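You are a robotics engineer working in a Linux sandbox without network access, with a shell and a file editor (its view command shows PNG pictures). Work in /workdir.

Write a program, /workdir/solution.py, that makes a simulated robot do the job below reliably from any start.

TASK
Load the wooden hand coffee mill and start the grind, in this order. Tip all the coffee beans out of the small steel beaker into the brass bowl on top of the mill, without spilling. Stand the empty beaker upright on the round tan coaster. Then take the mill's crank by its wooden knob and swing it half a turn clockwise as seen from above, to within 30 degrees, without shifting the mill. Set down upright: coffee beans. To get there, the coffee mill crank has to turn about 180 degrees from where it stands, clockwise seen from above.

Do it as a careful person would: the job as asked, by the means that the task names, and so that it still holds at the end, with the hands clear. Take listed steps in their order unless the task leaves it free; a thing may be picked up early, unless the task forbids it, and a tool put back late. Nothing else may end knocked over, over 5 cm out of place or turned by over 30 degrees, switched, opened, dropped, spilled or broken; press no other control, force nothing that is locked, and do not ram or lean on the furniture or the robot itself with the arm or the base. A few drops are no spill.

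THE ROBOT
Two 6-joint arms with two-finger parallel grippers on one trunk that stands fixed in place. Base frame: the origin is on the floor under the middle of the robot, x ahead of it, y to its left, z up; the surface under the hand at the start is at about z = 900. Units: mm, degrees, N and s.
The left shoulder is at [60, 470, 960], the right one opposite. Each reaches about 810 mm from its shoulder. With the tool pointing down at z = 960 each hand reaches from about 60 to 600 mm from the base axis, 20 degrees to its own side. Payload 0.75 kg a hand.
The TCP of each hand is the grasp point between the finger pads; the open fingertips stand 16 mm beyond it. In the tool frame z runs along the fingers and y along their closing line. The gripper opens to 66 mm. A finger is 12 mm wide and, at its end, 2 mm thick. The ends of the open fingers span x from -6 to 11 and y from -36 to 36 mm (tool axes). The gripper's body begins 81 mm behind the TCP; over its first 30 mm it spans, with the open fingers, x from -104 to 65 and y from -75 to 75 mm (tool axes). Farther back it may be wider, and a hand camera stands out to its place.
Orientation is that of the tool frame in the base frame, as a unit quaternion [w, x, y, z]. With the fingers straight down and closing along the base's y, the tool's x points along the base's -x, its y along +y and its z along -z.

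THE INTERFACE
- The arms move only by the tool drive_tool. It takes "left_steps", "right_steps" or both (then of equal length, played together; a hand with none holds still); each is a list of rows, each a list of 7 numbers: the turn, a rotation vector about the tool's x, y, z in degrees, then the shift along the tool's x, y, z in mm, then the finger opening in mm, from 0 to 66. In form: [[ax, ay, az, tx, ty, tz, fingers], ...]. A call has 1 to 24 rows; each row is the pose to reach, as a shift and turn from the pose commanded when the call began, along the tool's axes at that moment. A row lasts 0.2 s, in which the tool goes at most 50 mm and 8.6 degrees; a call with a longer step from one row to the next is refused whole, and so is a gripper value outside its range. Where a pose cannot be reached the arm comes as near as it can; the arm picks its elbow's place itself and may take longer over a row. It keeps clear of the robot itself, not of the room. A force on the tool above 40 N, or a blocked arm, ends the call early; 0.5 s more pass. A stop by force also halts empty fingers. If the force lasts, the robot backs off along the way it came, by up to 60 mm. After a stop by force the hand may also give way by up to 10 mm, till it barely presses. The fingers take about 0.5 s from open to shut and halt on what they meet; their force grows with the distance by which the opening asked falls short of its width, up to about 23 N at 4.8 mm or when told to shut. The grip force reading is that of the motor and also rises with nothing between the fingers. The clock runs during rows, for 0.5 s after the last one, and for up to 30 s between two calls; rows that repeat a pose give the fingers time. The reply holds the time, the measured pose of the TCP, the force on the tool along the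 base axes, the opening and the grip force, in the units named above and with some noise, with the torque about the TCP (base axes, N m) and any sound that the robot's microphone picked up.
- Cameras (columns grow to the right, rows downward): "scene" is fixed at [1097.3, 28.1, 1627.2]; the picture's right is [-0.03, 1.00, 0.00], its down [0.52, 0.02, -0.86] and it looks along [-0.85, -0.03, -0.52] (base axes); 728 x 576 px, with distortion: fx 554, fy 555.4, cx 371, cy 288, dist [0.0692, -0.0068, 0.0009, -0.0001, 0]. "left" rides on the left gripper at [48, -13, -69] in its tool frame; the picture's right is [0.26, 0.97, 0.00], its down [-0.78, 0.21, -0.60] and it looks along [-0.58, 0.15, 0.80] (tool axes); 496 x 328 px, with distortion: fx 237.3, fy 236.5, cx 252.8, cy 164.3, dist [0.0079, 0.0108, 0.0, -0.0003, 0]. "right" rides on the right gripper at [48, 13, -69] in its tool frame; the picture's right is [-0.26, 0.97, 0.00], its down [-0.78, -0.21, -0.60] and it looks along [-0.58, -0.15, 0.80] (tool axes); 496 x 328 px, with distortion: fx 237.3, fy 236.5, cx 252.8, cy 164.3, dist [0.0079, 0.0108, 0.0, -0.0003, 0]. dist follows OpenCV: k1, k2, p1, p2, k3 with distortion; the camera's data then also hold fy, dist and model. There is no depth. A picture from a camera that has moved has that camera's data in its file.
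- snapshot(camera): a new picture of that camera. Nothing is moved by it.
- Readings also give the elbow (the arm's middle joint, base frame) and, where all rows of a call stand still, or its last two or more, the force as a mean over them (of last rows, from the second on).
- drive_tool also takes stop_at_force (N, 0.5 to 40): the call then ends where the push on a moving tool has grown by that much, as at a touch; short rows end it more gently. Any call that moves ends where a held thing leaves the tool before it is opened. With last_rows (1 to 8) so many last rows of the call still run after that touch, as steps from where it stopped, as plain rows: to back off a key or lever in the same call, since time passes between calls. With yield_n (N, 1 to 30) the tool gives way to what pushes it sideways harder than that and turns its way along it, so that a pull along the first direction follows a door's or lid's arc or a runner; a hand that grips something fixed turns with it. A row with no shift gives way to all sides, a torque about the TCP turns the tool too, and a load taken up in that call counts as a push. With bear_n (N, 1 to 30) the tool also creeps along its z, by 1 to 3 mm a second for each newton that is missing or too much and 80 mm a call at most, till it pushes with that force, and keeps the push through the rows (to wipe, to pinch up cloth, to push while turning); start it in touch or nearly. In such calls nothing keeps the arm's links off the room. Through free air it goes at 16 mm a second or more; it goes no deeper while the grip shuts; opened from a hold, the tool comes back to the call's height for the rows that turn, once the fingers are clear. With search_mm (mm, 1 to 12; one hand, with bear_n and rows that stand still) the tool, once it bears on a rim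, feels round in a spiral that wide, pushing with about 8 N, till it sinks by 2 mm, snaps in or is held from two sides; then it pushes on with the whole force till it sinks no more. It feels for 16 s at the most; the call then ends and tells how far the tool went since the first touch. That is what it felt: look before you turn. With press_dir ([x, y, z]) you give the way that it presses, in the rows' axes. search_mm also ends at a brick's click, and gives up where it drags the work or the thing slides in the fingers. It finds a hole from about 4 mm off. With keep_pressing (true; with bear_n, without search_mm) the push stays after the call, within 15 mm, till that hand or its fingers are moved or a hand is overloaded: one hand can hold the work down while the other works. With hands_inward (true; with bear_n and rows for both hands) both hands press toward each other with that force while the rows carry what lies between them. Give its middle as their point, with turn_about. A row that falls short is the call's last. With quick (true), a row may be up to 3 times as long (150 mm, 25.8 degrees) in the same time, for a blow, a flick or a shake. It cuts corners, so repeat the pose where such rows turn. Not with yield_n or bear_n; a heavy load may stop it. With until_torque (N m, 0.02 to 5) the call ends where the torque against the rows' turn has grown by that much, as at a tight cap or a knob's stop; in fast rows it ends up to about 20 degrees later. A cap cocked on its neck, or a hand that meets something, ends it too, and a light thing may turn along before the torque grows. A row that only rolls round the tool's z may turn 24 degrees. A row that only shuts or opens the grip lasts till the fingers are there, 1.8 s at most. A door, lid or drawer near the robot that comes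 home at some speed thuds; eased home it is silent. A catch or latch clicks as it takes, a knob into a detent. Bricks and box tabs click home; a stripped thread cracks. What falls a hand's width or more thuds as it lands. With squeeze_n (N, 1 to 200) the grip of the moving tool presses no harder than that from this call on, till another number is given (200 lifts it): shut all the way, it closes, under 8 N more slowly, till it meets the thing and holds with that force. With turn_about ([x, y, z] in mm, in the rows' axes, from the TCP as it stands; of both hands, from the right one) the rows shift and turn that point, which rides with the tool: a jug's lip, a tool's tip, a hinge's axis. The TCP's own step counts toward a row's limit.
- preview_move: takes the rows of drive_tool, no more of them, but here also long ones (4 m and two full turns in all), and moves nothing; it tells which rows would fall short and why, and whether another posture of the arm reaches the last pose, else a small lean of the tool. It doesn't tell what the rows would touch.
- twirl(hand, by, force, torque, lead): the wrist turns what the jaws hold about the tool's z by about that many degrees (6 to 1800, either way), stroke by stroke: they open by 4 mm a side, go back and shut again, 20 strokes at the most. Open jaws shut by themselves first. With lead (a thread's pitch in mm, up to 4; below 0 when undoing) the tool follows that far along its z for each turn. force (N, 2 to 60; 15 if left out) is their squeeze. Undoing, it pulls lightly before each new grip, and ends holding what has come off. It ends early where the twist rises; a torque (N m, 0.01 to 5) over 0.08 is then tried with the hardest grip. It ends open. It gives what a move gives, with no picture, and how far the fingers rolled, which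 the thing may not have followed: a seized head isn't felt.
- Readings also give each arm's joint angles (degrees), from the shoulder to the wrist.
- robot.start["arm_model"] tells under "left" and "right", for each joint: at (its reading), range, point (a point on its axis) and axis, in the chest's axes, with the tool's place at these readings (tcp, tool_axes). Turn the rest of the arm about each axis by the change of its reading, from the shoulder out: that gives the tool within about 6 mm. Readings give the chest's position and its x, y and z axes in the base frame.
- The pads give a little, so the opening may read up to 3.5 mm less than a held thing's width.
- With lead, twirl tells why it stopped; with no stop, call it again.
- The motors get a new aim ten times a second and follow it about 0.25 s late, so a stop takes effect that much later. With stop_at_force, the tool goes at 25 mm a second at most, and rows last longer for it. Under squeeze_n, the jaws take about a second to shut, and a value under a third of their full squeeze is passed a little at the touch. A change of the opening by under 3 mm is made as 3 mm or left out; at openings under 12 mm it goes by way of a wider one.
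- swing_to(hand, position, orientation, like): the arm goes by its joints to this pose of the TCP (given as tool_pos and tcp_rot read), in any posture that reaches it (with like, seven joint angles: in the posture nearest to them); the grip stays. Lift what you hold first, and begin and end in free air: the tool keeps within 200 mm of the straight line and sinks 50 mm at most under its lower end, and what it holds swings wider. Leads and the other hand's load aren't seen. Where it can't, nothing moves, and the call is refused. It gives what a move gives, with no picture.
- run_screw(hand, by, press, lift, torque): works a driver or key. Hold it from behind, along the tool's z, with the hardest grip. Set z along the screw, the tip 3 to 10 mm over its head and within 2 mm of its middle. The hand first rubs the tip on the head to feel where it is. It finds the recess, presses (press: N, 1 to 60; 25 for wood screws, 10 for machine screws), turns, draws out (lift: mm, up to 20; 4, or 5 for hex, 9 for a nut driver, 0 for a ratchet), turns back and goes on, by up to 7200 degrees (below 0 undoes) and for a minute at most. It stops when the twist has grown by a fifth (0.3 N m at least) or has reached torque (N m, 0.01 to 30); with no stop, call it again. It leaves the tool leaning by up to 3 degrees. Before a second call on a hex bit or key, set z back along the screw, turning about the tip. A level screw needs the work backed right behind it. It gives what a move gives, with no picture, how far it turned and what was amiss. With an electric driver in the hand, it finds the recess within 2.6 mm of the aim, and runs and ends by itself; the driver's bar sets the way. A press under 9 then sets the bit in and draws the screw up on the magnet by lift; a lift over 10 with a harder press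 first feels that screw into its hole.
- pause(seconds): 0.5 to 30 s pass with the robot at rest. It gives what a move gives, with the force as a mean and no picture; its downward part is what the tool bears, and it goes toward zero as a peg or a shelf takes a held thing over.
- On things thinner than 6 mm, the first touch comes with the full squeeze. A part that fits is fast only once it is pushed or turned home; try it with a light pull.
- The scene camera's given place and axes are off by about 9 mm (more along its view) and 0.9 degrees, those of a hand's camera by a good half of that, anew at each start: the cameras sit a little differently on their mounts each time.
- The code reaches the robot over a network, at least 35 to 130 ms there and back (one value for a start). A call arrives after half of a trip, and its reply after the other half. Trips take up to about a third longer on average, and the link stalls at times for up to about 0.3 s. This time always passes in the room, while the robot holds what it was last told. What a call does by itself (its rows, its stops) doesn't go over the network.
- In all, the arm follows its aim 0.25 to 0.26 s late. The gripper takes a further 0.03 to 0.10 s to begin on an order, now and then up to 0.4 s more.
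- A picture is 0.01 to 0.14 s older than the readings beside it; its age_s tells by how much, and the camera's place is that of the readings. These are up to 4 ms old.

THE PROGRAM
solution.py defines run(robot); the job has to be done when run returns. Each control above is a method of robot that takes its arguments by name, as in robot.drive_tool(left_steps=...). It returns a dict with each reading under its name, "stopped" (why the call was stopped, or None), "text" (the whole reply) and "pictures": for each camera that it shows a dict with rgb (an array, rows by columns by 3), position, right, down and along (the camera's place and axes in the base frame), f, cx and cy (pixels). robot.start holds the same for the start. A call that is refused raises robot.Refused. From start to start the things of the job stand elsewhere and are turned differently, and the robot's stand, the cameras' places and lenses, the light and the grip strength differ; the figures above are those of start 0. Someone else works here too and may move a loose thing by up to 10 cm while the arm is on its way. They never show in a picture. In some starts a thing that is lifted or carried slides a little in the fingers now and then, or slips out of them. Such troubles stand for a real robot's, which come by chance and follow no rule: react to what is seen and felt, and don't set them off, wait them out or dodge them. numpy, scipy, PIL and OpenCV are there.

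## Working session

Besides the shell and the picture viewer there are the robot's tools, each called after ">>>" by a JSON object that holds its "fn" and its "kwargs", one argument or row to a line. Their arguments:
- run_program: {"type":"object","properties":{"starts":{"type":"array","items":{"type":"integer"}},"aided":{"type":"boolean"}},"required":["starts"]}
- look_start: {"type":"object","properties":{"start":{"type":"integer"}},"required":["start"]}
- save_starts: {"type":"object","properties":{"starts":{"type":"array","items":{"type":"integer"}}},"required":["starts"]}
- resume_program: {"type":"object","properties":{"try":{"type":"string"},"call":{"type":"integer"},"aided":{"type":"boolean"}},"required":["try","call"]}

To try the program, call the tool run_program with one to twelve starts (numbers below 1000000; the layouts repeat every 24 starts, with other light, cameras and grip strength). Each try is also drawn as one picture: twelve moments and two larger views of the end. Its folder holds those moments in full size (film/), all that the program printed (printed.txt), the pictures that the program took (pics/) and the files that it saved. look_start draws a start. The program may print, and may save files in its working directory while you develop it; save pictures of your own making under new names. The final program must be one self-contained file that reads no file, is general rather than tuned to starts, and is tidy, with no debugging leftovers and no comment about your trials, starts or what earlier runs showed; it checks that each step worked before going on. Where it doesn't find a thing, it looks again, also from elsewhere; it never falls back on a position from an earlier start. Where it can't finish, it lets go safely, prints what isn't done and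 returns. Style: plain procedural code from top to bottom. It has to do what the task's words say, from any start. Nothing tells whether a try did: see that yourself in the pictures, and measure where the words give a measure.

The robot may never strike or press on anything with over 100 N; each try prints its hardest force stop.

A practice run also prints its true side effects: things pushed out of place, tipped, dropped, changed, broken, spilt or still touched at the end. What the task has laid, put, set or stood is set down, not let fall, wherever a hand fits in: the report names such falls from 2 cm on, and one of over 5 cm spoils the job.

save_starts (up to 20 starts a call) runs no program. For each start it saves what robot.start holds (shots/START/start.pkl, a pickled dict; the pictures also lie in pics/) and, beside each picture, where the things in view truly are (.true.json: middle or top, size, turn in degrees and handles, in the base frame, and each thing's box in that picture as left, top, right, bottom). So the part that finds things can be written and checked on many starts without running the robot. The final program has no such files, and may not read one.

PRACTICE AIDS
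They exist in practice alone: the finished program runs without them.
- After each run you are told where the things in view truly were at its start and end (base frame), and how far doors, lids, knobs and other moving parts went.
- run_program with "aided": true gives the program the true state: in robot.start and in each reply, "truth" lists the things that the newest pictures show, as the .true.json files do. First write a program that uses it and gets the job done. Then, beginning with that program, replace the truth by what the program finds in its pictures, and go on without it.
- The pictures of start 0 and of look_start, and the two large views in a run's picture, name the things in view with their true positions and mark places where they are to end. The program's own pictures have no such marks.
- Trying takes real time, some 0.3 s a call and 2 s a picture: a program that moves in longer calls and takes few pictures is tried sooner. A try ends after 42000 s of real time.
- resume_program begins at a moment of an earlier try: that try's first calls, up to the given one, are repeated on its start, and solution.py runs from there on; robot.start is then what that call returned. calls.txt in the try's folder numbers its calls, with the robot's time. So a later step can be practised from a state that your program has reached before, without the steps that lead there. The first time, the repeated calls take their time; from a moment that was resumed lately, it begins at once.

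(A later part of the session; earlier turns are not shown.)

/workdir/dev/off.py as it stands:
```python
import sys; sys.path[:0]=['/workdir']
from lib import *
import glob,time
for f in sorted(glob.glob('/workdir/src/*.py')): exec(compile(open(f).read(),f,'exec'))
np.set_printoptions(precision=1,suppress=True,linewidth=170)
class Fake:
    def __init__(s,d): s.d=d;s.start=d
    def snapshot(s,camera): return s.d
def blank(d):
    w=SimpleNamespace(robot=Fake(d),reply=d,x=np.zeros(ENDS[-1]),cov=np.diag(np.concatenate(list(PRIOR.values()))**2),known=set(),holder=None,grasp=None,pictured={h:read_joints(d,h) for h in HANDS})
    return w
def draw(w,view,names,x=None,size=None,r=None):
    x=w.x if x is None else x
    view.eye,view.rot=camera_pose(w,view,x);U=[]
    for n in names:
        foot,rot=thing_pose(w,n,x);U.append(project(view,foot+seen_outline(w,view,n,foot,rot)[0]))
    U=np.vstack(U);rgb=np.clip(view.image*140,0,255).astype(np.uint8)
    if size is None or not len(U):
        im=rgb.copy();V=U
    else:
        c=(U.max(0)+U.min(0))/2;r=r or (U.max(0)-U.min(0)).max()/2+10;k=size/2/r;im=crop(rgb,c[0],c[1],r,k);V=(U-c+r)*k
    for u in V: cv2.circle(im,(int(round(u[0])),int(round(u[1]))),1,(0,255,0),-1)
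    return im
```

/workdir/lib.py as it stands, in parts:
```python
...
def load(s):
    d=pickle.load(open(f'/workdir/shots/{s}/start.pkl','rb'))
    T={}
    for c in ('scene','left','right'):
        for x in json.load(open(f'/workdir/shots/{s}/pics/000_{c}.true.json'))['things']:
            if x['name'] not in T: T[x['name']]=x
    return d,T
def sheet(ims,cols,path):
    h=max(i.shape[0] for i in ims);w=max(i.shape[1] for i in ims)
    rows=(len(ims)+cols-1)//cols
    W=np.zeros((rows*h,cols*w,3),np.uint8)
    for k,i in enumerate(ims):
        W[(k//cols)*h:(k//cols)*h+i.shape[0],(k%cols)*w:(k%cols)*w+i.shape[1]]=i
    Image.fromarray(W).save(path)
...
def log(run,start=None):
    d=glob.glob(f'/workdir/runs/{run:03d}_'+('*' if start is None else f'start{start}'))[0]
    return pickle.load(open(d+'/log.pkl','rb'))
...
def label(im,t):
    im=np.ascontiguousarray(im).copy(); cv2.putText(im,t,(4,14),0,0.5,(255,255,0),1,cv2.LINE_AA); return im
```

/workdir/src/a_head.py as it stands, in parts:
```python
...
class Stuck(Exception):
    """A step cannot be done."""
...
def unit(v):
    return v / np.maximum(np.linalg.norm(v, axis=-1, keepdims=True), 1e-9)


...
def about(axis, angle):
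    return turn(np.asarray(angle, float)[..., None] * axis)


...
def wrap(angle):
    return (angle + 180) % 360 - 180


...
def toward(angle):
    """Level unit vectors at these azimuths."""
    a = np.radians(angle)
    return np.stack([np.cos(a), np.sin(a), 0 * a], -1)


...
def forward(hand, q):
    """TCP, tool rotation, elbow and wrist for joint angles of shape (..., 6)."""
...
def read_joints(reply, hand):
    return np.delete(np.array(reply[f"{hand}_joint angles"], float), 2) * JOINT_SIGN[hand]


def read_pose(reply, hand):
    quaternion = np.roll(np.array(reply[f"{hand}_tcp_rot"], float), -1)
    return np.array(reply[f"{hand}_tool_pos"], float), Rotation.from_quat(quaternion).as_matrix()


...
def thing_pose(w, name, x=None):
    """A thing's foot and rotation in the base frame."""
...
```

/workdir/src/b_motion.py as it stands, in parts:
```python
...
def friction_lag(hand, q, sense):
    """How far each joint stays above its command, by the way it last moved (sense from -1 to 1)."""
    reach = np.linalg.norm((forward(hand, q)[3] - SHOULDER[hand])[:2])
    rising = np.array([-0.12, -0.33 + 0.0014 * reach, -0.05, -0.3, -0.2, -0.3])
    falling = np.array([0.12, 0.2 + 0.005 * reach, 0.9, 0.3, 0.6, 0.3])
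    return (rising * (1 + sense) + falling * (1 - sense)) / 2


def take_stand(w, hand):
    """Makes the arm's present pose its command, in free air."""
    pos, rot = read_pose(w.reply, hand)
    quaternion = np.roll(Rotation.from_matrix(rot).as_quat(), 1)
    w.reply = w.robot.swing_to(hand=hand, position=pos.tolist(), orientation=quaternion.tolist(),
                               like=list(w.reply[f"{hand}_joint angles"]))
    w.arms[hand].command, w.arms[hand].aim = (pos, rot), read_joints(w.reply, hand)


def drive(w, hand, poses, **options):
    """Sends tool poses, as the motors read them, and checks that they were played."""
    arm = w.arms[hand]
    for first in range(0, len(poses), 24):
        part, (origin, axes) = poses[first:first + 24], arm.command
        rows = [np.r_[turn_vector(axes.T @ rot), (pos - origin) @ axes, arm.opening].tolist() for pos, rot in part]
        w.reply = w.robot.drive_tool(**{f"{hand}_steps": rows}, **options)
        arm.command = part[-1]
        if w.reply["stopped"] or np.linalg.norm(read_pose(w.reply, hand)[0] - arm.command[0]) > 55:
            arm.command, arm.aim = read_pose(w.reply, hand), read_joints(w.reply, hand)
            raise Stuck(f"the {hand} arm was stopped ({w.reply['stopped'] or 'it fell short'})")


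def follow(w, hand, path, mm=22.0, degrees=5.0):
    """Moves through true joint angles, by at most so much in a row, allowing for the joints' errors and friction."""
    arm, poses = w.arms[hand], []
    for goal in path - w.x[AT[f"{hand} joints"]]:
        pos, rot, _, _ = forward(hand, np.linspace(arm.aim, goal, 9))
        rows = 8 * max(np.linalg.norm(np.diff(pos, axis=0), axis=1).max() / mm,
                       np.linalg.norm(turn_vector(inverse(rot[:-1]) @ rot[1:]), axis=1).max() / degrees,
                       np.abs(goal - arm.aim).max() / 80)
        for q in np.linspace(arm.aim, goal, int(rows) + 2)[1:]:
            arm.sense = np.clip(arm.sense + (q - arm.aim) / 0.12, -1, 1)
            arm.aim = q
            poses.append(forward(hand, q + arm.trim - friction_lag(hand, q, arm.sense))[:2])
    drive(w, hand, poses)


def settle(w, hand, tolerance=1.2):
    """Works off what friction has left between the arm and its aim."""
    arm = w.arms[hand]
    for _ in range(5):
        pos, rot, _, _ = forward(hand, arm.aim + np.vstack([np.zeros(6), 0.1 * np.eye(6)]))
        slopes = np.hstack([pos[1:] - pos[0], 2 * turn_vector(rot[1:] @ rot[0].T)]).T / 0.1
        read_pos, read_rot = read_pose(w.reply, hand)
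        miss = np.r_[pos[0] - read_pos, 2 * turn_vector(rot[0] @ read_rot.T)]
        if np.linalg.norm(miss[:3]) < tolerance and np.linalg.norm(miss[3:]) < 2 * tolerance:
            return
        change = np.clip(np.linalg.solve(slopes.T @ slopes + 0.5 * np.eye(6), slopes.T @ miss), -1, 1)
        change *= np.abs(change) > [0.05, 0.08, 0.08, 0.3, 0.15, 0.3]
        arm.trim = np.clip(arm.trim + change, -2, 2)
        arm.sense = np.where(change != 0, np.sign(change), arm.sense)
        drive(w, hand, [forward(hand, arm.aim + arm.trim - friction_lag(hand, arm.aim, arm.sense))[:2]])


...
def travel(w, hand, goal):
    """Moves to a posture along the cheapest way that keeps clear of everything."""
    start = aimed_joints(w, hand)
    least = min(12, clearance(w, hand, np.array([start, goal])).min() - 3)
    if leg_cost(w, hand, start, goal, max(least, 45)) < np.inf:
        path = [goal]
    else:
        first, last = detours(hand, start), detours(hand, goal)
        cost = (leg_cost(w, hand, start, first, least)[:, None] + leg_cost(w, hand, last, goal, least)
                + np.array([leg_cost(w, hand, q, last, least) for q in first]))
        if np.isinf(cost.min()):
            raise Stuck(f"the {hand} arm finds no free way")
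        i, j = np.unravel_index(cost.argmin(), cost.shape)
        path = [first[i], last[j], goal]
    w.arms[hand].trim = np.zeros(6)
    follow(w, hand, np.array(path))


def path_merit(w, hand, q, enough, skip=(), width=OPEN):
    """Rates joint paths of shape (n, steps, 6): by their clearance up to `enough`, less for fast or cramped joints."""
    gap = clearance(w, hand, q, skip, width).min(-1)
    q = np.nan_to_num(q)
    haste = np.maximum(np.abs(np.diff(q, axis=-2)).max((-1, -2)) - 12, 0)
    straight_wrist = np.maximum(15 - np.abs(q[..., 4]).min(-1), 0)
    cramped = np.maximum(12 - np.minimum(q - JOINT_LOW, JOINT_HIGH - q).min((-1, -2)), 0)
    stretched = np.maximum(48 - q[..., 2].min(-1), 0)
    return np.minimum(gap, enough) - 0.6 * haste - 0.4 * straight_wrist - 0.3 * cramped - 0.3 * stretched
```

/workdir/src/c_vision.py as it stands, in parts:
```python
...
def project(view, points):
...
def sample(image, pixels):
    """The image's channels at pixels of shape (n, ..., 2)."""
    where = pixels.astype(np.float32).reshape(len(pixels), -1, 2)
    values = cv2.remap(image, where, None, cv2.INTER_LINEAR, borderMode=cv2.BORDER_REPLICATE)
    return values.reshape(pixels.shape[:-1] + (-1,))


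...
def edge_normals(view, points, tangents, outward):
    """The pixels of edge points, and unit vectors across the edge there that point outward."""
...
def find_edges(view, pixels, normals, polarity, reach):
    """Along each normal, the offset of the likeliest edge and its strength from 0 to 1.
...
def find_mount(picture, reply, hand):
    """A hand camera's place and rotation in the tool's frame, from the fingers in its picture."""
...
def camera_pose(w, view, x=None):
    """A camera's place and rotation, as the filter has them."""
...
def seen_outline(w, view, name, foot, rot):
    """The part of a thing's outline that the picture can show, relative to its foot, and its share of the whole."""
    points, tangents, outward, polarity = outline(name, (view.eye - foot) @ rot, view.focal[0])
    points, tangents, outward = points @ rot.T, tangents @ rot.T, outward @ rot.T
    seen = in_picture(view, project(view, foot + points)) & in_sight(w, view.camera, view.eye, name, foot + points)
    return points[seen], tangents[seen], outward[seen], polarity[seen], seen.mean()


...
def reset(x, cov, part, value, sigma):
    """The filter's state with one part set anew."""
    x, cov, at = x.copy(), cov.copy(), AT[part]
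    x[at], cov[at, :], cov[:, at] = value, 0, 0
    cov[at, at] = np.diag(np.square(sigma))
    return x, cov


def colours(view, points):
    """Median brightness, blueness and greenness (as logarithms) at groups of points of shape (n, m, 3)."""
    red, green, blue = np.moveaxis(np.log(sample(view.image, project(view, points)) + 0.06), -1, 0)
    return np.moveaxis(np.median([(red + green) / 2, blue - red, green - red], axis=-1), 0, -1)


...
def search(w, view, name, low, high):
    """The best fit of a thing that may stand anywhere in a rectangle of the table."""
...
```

```bash
cd /workdir && python - <<'E'
import re
p='src/b_motion.py';s=open(p).read()
a=s.index('def take_stand');b=s.index('def drive')
s=s[:a]+'''def commanded_pose(w, hand, aim):
    """The pose to ask for so that the joints come to read `aim`."""
    arm = w.arms[hand]
    arm.sense = np.clip(arm.sense + (aim - arm.aim) / 0.12, -1, 1)
    arm.aim = aim
    return forward(hand, aim + arm.trim - friction_lag(hand, aim, arm.sense))[:2]


def check_arrival(w, hand):
    arm = w.arms[hand]
    if w.reply["stopped"] or np.linalg.norm(read_pose(w.reply, hand)[0] - arm.command[0]) > 55:
        arm.command, arm.aim = read_pose(w.reply, hand), read_joints(w.reply, hand)
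        raise Stuck(f"the {hand} arm was stopped ({w.reply['stopped'] or 'it fell short'})")


def swing(w, hand, goal):
    """Moves by the joints, through free air, to true joint angles."""
    arm = w.arms[hand]
    arm.trim = np.zeros(6)
    pos, rot = arm.command = commanded_pose(w, hand, goal - w.x[AT[f"{hand} joints"]])
    w.reply = w.robot.swing_to(hand=hand, position=pos.tolist(),
                               orientation=np.roll(Rotation.from_matrix(rot).as_quat(), 1).tolist(),
                               like=np.insert(arm.aim * JOINT_SIGN[hand], 2, 0).tolist())
    check_arrival(w, hand)


'''+s[b:]
s=s.replace('''        if w.reply["stopped"] or np.linalg.norm(read_pose(w.reply, hand)[0] - arm.command[0]) > 55:
            arm.command, arm.aim = read_pose(w.reply, hand), read_joints(w.reply, hand)
            raise Stuck(f"the {hand} arm was stopped ({w.reply['stopped'] or 'it fell short'})")


def follow''','''        check_arrival(w, hand)


def follow''')
s=s.replace('''        for q in np.linspace(arm.aim, goal, int(rows) + 2)[1:]:
            arm.sense = np.clip(arm.sense + (q - arm.aim) / 0.12, -1, 1)
            arm.aim = q
            poses.append(forward(hand, q + arm.trim - friction_lag(hand, q, arm.sense))[:2])
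''','''        poses += [commanded_pose(w, hand, q) for q in np.linspace(arm.aim, goal, int(rows) + 2)[1:]]
''')
s=s.replace('''        drive(w, hand, [forward(hand, arm.aim + arm.trim - friction_lag(hand, arm.aim, arm.sense))[:2]])''','''        drive(w, hand, [commanded_pose(w, hand, arm.aim)])''')
s=s.replace('''        path = [first[i], last[j], goal]
    w.arms[hand].trim = np.zeros(6)
    follow(w, hand, np.array(path))
''','''        path = [first[i]] * int(i > 0) + [last[j]] * int(j > 0) + [goal]
    for q in path:
        swing(w, hand, q)
''')
s=s.replace("np.abs(np.diff(q, axis=-2)).max((-1, -2)) - 12","np.abs(np.diff(q, axis=-2)).max((-1, -2), initial=0) - 12")
open(p,'w').write(s)
E
cat > src/d_look.py <<'E'

# ---------------------------------------------------------------- looking

def adopt(w, name, result):
    """Takes a fit into the filter if it is good."""
    if result.quality < GOOD_FIT:
        return False
    w.x, w.cov = result.x, result.cov
    w.known.add(name)
    return True


def find_crank(w, view):
    """Tries the crank at every angle about the mill's axis."""
    view.eye, view.rot = camera_pose(w, view)
    foot, angles = thing_pose(w, "mill")[0], np.arange(0, 360, 4.0)
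    scores = np.zeros(len(angles))
    for k, angle in enumerate(angles):
        points, tangents, outward, polarity, _ = seen_outline(w, view, "crank", foot, about(Z, angle))
        if len(points) > 20:
            offset, strength = find_edges(view, *edge_normals(view, foot + points, tangents, outward), polarity, 3)
            scores[k] = np.mean(strength * np.exp(-(offset / 2.5) ** 2))
    fits = [fit(w, view, "crank", *reset(w.x, w.cov, "crank", angles[k], [4])) for k in np.argsort(-scores)[:4]]
    return adopt(w, "crank", max(fits, key=lambda result: result.quality))


def find_bridge(w, view):
    """Tells from which of the mill's four sides the dark iron bridge reaches over the brass bowl."""
    view.eye, view.rot = camera_pose(w, view)
    sides = np.arange(0, 360, 90)
    rays = toward(w.x[AT["mill"]][2] + sides)[:, None] * np.linspace(18, 44, 12)[:, None]
    light, blue, _ = colours(view, thing_pose(w, "mill")[0] + rays + 180 * Z).T
    w.x[AT["bridge"]] = sides[np.argmax(blue - 0.2 * light)]
E
cat > dev/t12.py <<'E'
exec(open('/workdir/dev/off.py').read())
GOOD_FIT=.5
ims=[]
for run,s in ((3,0),(4,1),(4,2),(4,4),(4,5)):
    L=log(run,s);d=L[0][1];_,T=load(s);m=T['coffee mill'];w=blank(d);w.mounts={h:find_mount(d['pictures'][h],d,h) for h in HANDS}
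    v=snapshot(w,'scene')
    for n in ('mill','cup','coaster'): adopt(w,n,search(w,v,n,np.array([220,-540.]),np.array([660,440.])))
    ok=find_crank(w,v);print(s,'scene crank',ok,wrap(w.x[AT['crank']]-(m['yaw']-40)))
    for tag,r in L[1:]:
        if 'left_tool_pos' in r: w.reply=r
        cams=[c for c in r['pictures'] if c!='scene']
        if not cams or tag[0]=='g': continue
        w.robot.d=r;v=snapshot(w,cams[0]);w.known.discard('crank')
        f=fit(w,v,'mill',w.x,w.cov);line=f'{cams[0][0]} el {-np.degrees(np.arcsin(unit(thing_pose(w,"mill")[0]+150*Z-v.eye)[2])):.0f} mill {f.quality:.2f} {f.share:.2f} {f.surprise:.0f}'
        if f.quality<.5 or f.surprise>30:
            p=thing_pose(w,'mill')[0][:2];f=search(w,v,'mill',p-130,p+130);line+=f' S {f.quality:.2f}'
        if adopt(w,'mill',f):
            ok=find_crank(w,v);f=fit(w,v,'crank',w.x,w.cov);find_bridge(w,v)
            line+=f' crank {ok} {f.quality:.2f} {wrap(w.x[AT["crank"]][0]-(m["yaw"]-40)):.1f} bridge {w.x[AT["bridge"]][0]}'
            if len(ims)<24 and np.random.rand()<.3: ims.append(label(draw(w,v,['crank'],size=240,r=70),f'{s} {f.quality:.2f}'))
        for n in ('cup','coaster'):
            f=fit(w,v,n,w.x,w.cov)
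            if f.share>.3: line+=f' {n} {f.quality:.2f} {f.share:.2f} {f.surprise:.0f}';adopt(w,n,f)
        if s in (0,1,4):print(line)
sheet(ims,6,'/tmp/a.png')
E
time python dev/t12.py; cat runs/003_start0/calls.txt | head -30
```

```text
0 scene crank True [-1.]
r el 21 mill 0.00 0.00 0 S 0.00
r el 20 mill 0.37 0.93 3 S 0.61 crank True 0.60 -2.6 bridge 180.0 cup 0.89 1.00 4
r el 13 mill 0.58 0.95 3 crank False 0.00 -2.8 bridge 180.0 cup 0.87 1.00 6
r el 3 mill 0.79 0.79 3 crank True 0.69 -0.4 bridge 180.0 cup 0.83 0.86 3 coaster 0.93 0.38 1
r el -8 mill 0.74 0.79 2 crank True 0.68 -0.5 bridge 180.0 cup 0.86 0.68 4 coaster 0.86 1.00 2
r el -14 mill 0.37 0.47 0 S 0.38 cup 0.32 0.65 1 coaster 0.32 1.00 0
l el 35 mill 0.64 1.00 4 crank True 0.65 -1.8 bridge 180.0 coaster 0.65 0.42 0
l el 38 mill 0.73 0.46 1 crank False 0.00 -1.9 bridge 180.0 cup 0.79 1.00 1
l el 50 mill 0.61 0.94 1 crank True 0.74 2.4 bridge 180.0 cup 0.80 0.78 1 coaster 0.93 0.58 0
l el 59 mill 0.64 0.91 0 crank True 0.75 0.7 bridge 180.0 cup 0.79 1.00 1 coaster 0.97 0.40 0
1 scene crank True [-153.9]
r el 21 mill 0.47 0.99 5 S 0.67 crank True 0.64 -179.0 bridge 180.0 cup 0.84 0.84 3
r el 61 mill 0.62 1.00 3 crank True 0.77 0.5 bridge 180.0 cup 0.75 1.00 0
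r el 29 mill 0.61 1.00 4 crank True 0.66 -102.6 bridge 180.0 cup 0.85 0.39 1 coaster 0.77 1.00 6
r el 32 mill 0.62 0.94 1 crank True 0.55 -119.5 bridge 180.0 cup 0.86 0.31 0 coaster 0.85 1.00 1
2 scene crank True [1.1]
4 scene crank True [-0.3]
r el 39 mill 0.60 1.00 1 crank False 0.36 -0.2 bridge 180.0 cup 0.84 1.00 2 coaster 0.85 1.00 6
r el 16 mill 0.57 1.00 2 crank False 0.40 -0.1 bridge 180.0 cup 0.92 0.43 0 coaster 0.86 0.75 0
r el 18 mill 0.53 1.00 3 crank False 0.37 -0.0 bridge 180.0 cup 0.89 0.35 1 coaster 0.82 0.65 1
r el 12 mill 0.63 0.99 5 crank False 0.50 -0.1 bridge 180.0 cup 0.86 1.00 3 coaster 0.76 1.00 3
r el 35 mill 0.56 0.99 3 crank False 0.40 -0.1 bridge 180.0 coaster 0.77 0.65 1
r el 67 mill 0.66 1.00 1 crank True 0.58 0.1 bridge 180.0 cup 0.80 1.00 1 coaster 0.74 1.00 2
r el 47 mill 0.61 1.00 2 crank False 0.44 0.2 bridge 180.0 cup 0.77 1.00 1 coaster 0.81 0.44 1
r el 44 mill 0.53 1.00 1 crank True 0.63 -143.9 bridge 180.0 cup 0.87 0.40 0 coaster 0.88 1.00 1
r el 46 mill 0.55 1.00 1 crank True 0.53 -156.1 bridge 180.0 coaster 0.89 1.00 1
r el 57 mill 0.53 1.00 1 crank True 0.54 -0.1 bridge 180.0 cup 0.88 0.57 1 coaster 0.89 1.00 0
5 scene crank True [1.2]
1 0.8 s drive_tool
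2 0.8 s snapshot
3 2.4 s drive_tool
4 2.4 s snapshot
5 4.0 s drive_tool
6 4.0 s snapshot
7 5.8 s drive_tool
8 8.1 s drive_tool
9 8.2 s snapshot
10 9.5 s drive_tool
11 9.6 s snapshot
12 11.1 s drive_tool
13 11.1 s snapshot
14 12.5 s drive_tool
15 12.5 s snapshot
16 13.7 s drive_tool
17 13.7 s snapshot
18 13.8 s snapshot
19 17.4 s drive_tool
20 17.4 s snapshot
21 18.6 s drive_tool
22 18.6 s snapshot
23 24.0 s drive_tool
24 25.5 s drive_tool
25 25.6 s snapshot
26 26.7 s drive_tool
27 26.7 s snapshot
28 26.8 s snapshot
real	0m35.315s
user	0m35.325s
sys	0m0.156s
```

View /tmp/a.png

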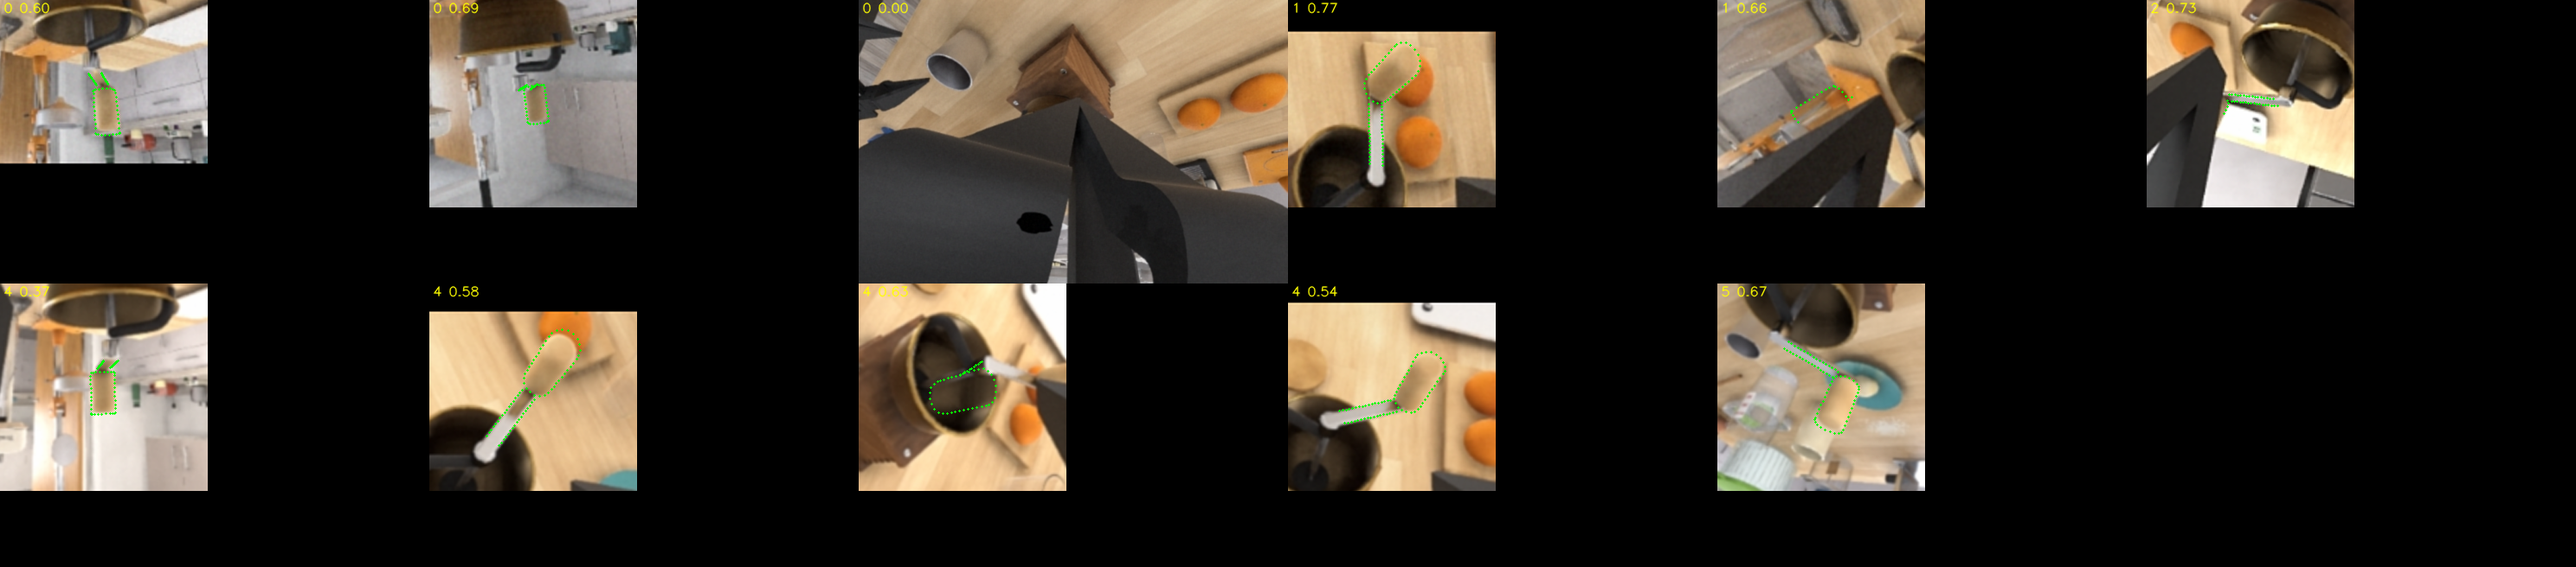

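```bash
cd /workdir && python - <<'E'
p='src/d_look.py';s=open(p).read()
a=s.index('def find_crank');b=s.index('def find_bridge')
s=s[:a]+'''def find_crank(w, view):
    """Finds the crank from above, where its steel arm is a bright stripe across the dark bowl."""
    view.eye, view.rot = camera_pose(w, view)
    angles = np.arange(0, 360, 2.0)
    middle = thing_pose(w, "mill")[0] + CRANK_TOP * Z + toward(angles)[:, None] * np.arange(13, 46, 2)[:, None]
    on, left, right = (np.log(sample(view.image, project(view, middle + side * toward(angles + 90)[:, None])) + 0.1)
                       [..., 2] for side in (0, -11, 11))
    contrast = np.mean(on - np.maximum(left, right), 1)
    contrast = np.mean([np.roll(contrast, k) for k in (-2, -1, 0, 1, 2)], 0)
    w.dbg = contrast
    result = fit(w, view, "crank", *reset(w.x, w.cov, "crank", angles[contrast.argmax()], [4]))
    result.quality = contrast.max() * (result.share > 0.5)
    return adopt(w, "crank", result)


'''+s[b:]
open(p,'w').write(s)
p='dev/t12.py';s=open(p).read()
s=s.replace("line+=f' crank","c=w.dbg;far=np.abs(wrap(np.arange(0,360,2)-c.argmax()*2))>30;line+=f' C {c.max():.2f} {c[far].max():.2f} at {wrap(c.argmax()*2-m[\"yaw\"]+40):.0f}'\n            line+=f' crank").replace("if s in (0,1,4):print(line)","print(line[:80])").replace("print(s,'scene crank',ok,","print(s,'scene crank',ok,round(w.dbg.max(),2),")
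open(p,'w').write(s)
E
time python dev/t12.py
```

```text
0 scene crank True 0.95 [-0.2]
r el 21 mill 0.00 0.00 0 S 0.00
r el 20 mill 0.37 0.93 4 S 0.61 C 0.01 -0.01 at 100 crank False 0.60 -0.2 bridge
r el 13 mill 0.58 0.94 4 C 0.17 0.03 at -178 crank False 0.22 -0.0 bridge 180.0 
r el 3 mill 0.79 0.79 2 C -0.00 -0.01 at 2 crank False 0.70 -0.1 bridge 90.0 cup
r el -8 mill 0.75 0.79 3 C 0.06 0.01 at 2 crank False 0.66 -0.1 bridge 180.0 cup
r el -14 mill 0.38 0.48 0 S 0.37 cup 0.31 0.65 1 coaster 0.41 1.00 0
l el 35 mill 0.64 1.00 3 C 0.21 0.17 at 2 crank False 0.63 -0.1 bridge 180.0 coa
l el 38 mill 0.73 0.46 1 C 0.11 0.03 at 150 crank False 0.00 -0.0 bridge 180.0 c
l el 50 mill 0.61 0.94 0 C 0.73 0.16 at 4 crank True 0.74 1.8 bridge 180.0 cup 0
l el 59 mill 0.64 0.91 0 C 1.32 0.11 at 2 crank True 0.75 0.7 bridge 180.0 cup 0
1 scene crank False 0.27 [-79.]
r el 21 mill 0.57 0.99 8 C 0.12 0.01 at 173 crank False 0.26 -79.0 bridge 180.0 
r el 61 mill 0.61 1.00 2 C 1.00 0.26 at -1 crank True 0.76 1.1 bridge 180.0 cup 
r el 29 mill 0.61 1.00 6 C 0.11 0.06 at 159 crank False 0.38 1.6 bridge 180.0 cu
r el 32 mill 0.62 0.94 1 C 0.36 0.01 at -173 crank False 0.45 1.7 bridge 180.0 c
2 scene crank True 0.7 [1.5]
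r el 14 mill 0.49 1.00 6 S 0.64 C 0.04 -0.00 at 7 crank False 0.61 1.5 bridge 18
r el 66 mill 0.68 1.00 5 C 0.86 0.38 at -5 crank True 0.75 -0.6 bridge 180.0 cup
r el 11 mill 0.64 1.00 4 C 0.23 0.03 at -169 crank False 0.00 -0.3 bridge 180.0 
r el 21 mill 0.63 0.99 3 C 0.23 0.02 at -31 crank False 0.72 -0.3 bridge 180.0 c
r el 28 mill 0.61 0.97 4 C 0.07 0.06 at 163 crank False 0.71 -0.5 bridge 180.0 c
r el 47 mill 0.63 1.00 2 C 0.08 0.07 at 87 crank False 0.54 -0.5 bridge 180.0 cu
r el 50 mill 0.59 1.00 0 C 0.54 0.20 at -3 crank True 0.69 -1.9 bridge 180.0 coa
r el 63 mill 0.66 1.00 1 C 0.66 0.09 at -7 crank True 0.49 -4.7 bridge 180.0 cup
r el 40 mill 0.64 1.00 0 C 0.89 0.32 at -5 crank True 0.68 -1.4 bridge 180.0 coa
r el 36 mill 0.59 1.00 1 C 0.29 0.15 at -117 crank False 0.73 -1.4 bridge 180.0 
r el 77 mill 0.60 1.00 1 C 1.67 0.71 at -3 crank True 0.72 -0.5 bridge 180.0 cup
r el 21 mill 0.62 1.00 1 C 0.05 0.03 at 91 crank False 0.45 -0.4 bridge 180.0 cu
r el 7 mill 0.74 0.86 1 C 0.22 0.04 at -5 crank False 0.83 -0.4 bridge 180.0 coa
r el 16 mill 0.61 0.99 1 C 0.11 0.08 at 175 crank False 0.00 -0.5 bridge 180.0 c
4 scene crank False 0.3 [-28.]
r el 39 mill 0.60 1.00 1 C 0.32 0.07 at -148 crank False 0.22 -28.0 bridge 180.0
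r el 16 mill 0.56 1.00 2 C -0.01 -0.01 at -136 crank False 0.32 -28.0 bridge 180
r el 18 mill 0.53 1.00 3 C 0.14 0.14 at -24 crank False 0.32 -28.0 bridge 180.0 
r el 12 mill 0.63 0.99 5 C 0.11 0.06 at 34 crank False 0.45 -28.0 bridge 180.0 c
r el 35 mill 0.56 0.99 3 C 0.11 0.04 at -158 crank False 0.28 -28.0 bridge 180.0
r el 67 mill 0.66 1.00 1 C 0.79 0.37 at -4 crank True 0.50 -2.4 bridge 180.0 cup
r el 47 mill 0.61 1.00 2 C 0.14 0.08 at -6 crank False 0.39 -2.3 bridge 180.0 cu
r el 44 mill 0.53 1.00 1 C 0.24 0.22 at 4 crank False 0.47 -2.3 bridge 180.0 cup
r el 46 mill 0.56 1.00 1 C 0.18 0.12 at 10 crank False 0.42 -2.3 bridge 180.0 co
r el 57 mill 0.53 1.00 1 C 0.43 0.12 at -4 crank False 0.53 -2.3 bridge 180.0 cu
5 scene crank True 0.94 [1.2]
r el 22 mill 0.59 1.00 7 C -0.00 -0.00 at -124 crank False 0.27 0.6 bridge 90.0 
r el 47 mill 0.54 1.00 2 C 0.09 0.05 at -96 crank False 0.55 0.5 bridge 180.0 co
r el 55 mill 0.54 0.96 0 C 0.33 0.15 at -4 crank False 0.49 0.5 bridge 180.0 coa
r el 55 mill 0.59 0.93 1 C 0.10 -0.01 at -12 crank False 0.63 0.5 bridge 180.0 c
l el 26 mill 0.64 1.00 4 C 0.08 0.00 at -62 crank False 0.53 0.6 bridge 180.0 cu
l el 38 mill 0.57 1.00 1 C 0.30 0.07 at -2 crank False 0.77 0.6 bridge 180.0 cup
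l el 39 mill 0.60 1.00 1 C 0.30 -0.00 at 0 crank False 0.66 0.6 bridge 180.0 cup
l el 46 mill 0.62 1.00 1 C 0.65 0.19 at 4 crank True 0.70 0.5 bridge 180.0 cup 0
real	0m26.540s
user	0m26.446s
sys	0m0.158s
```

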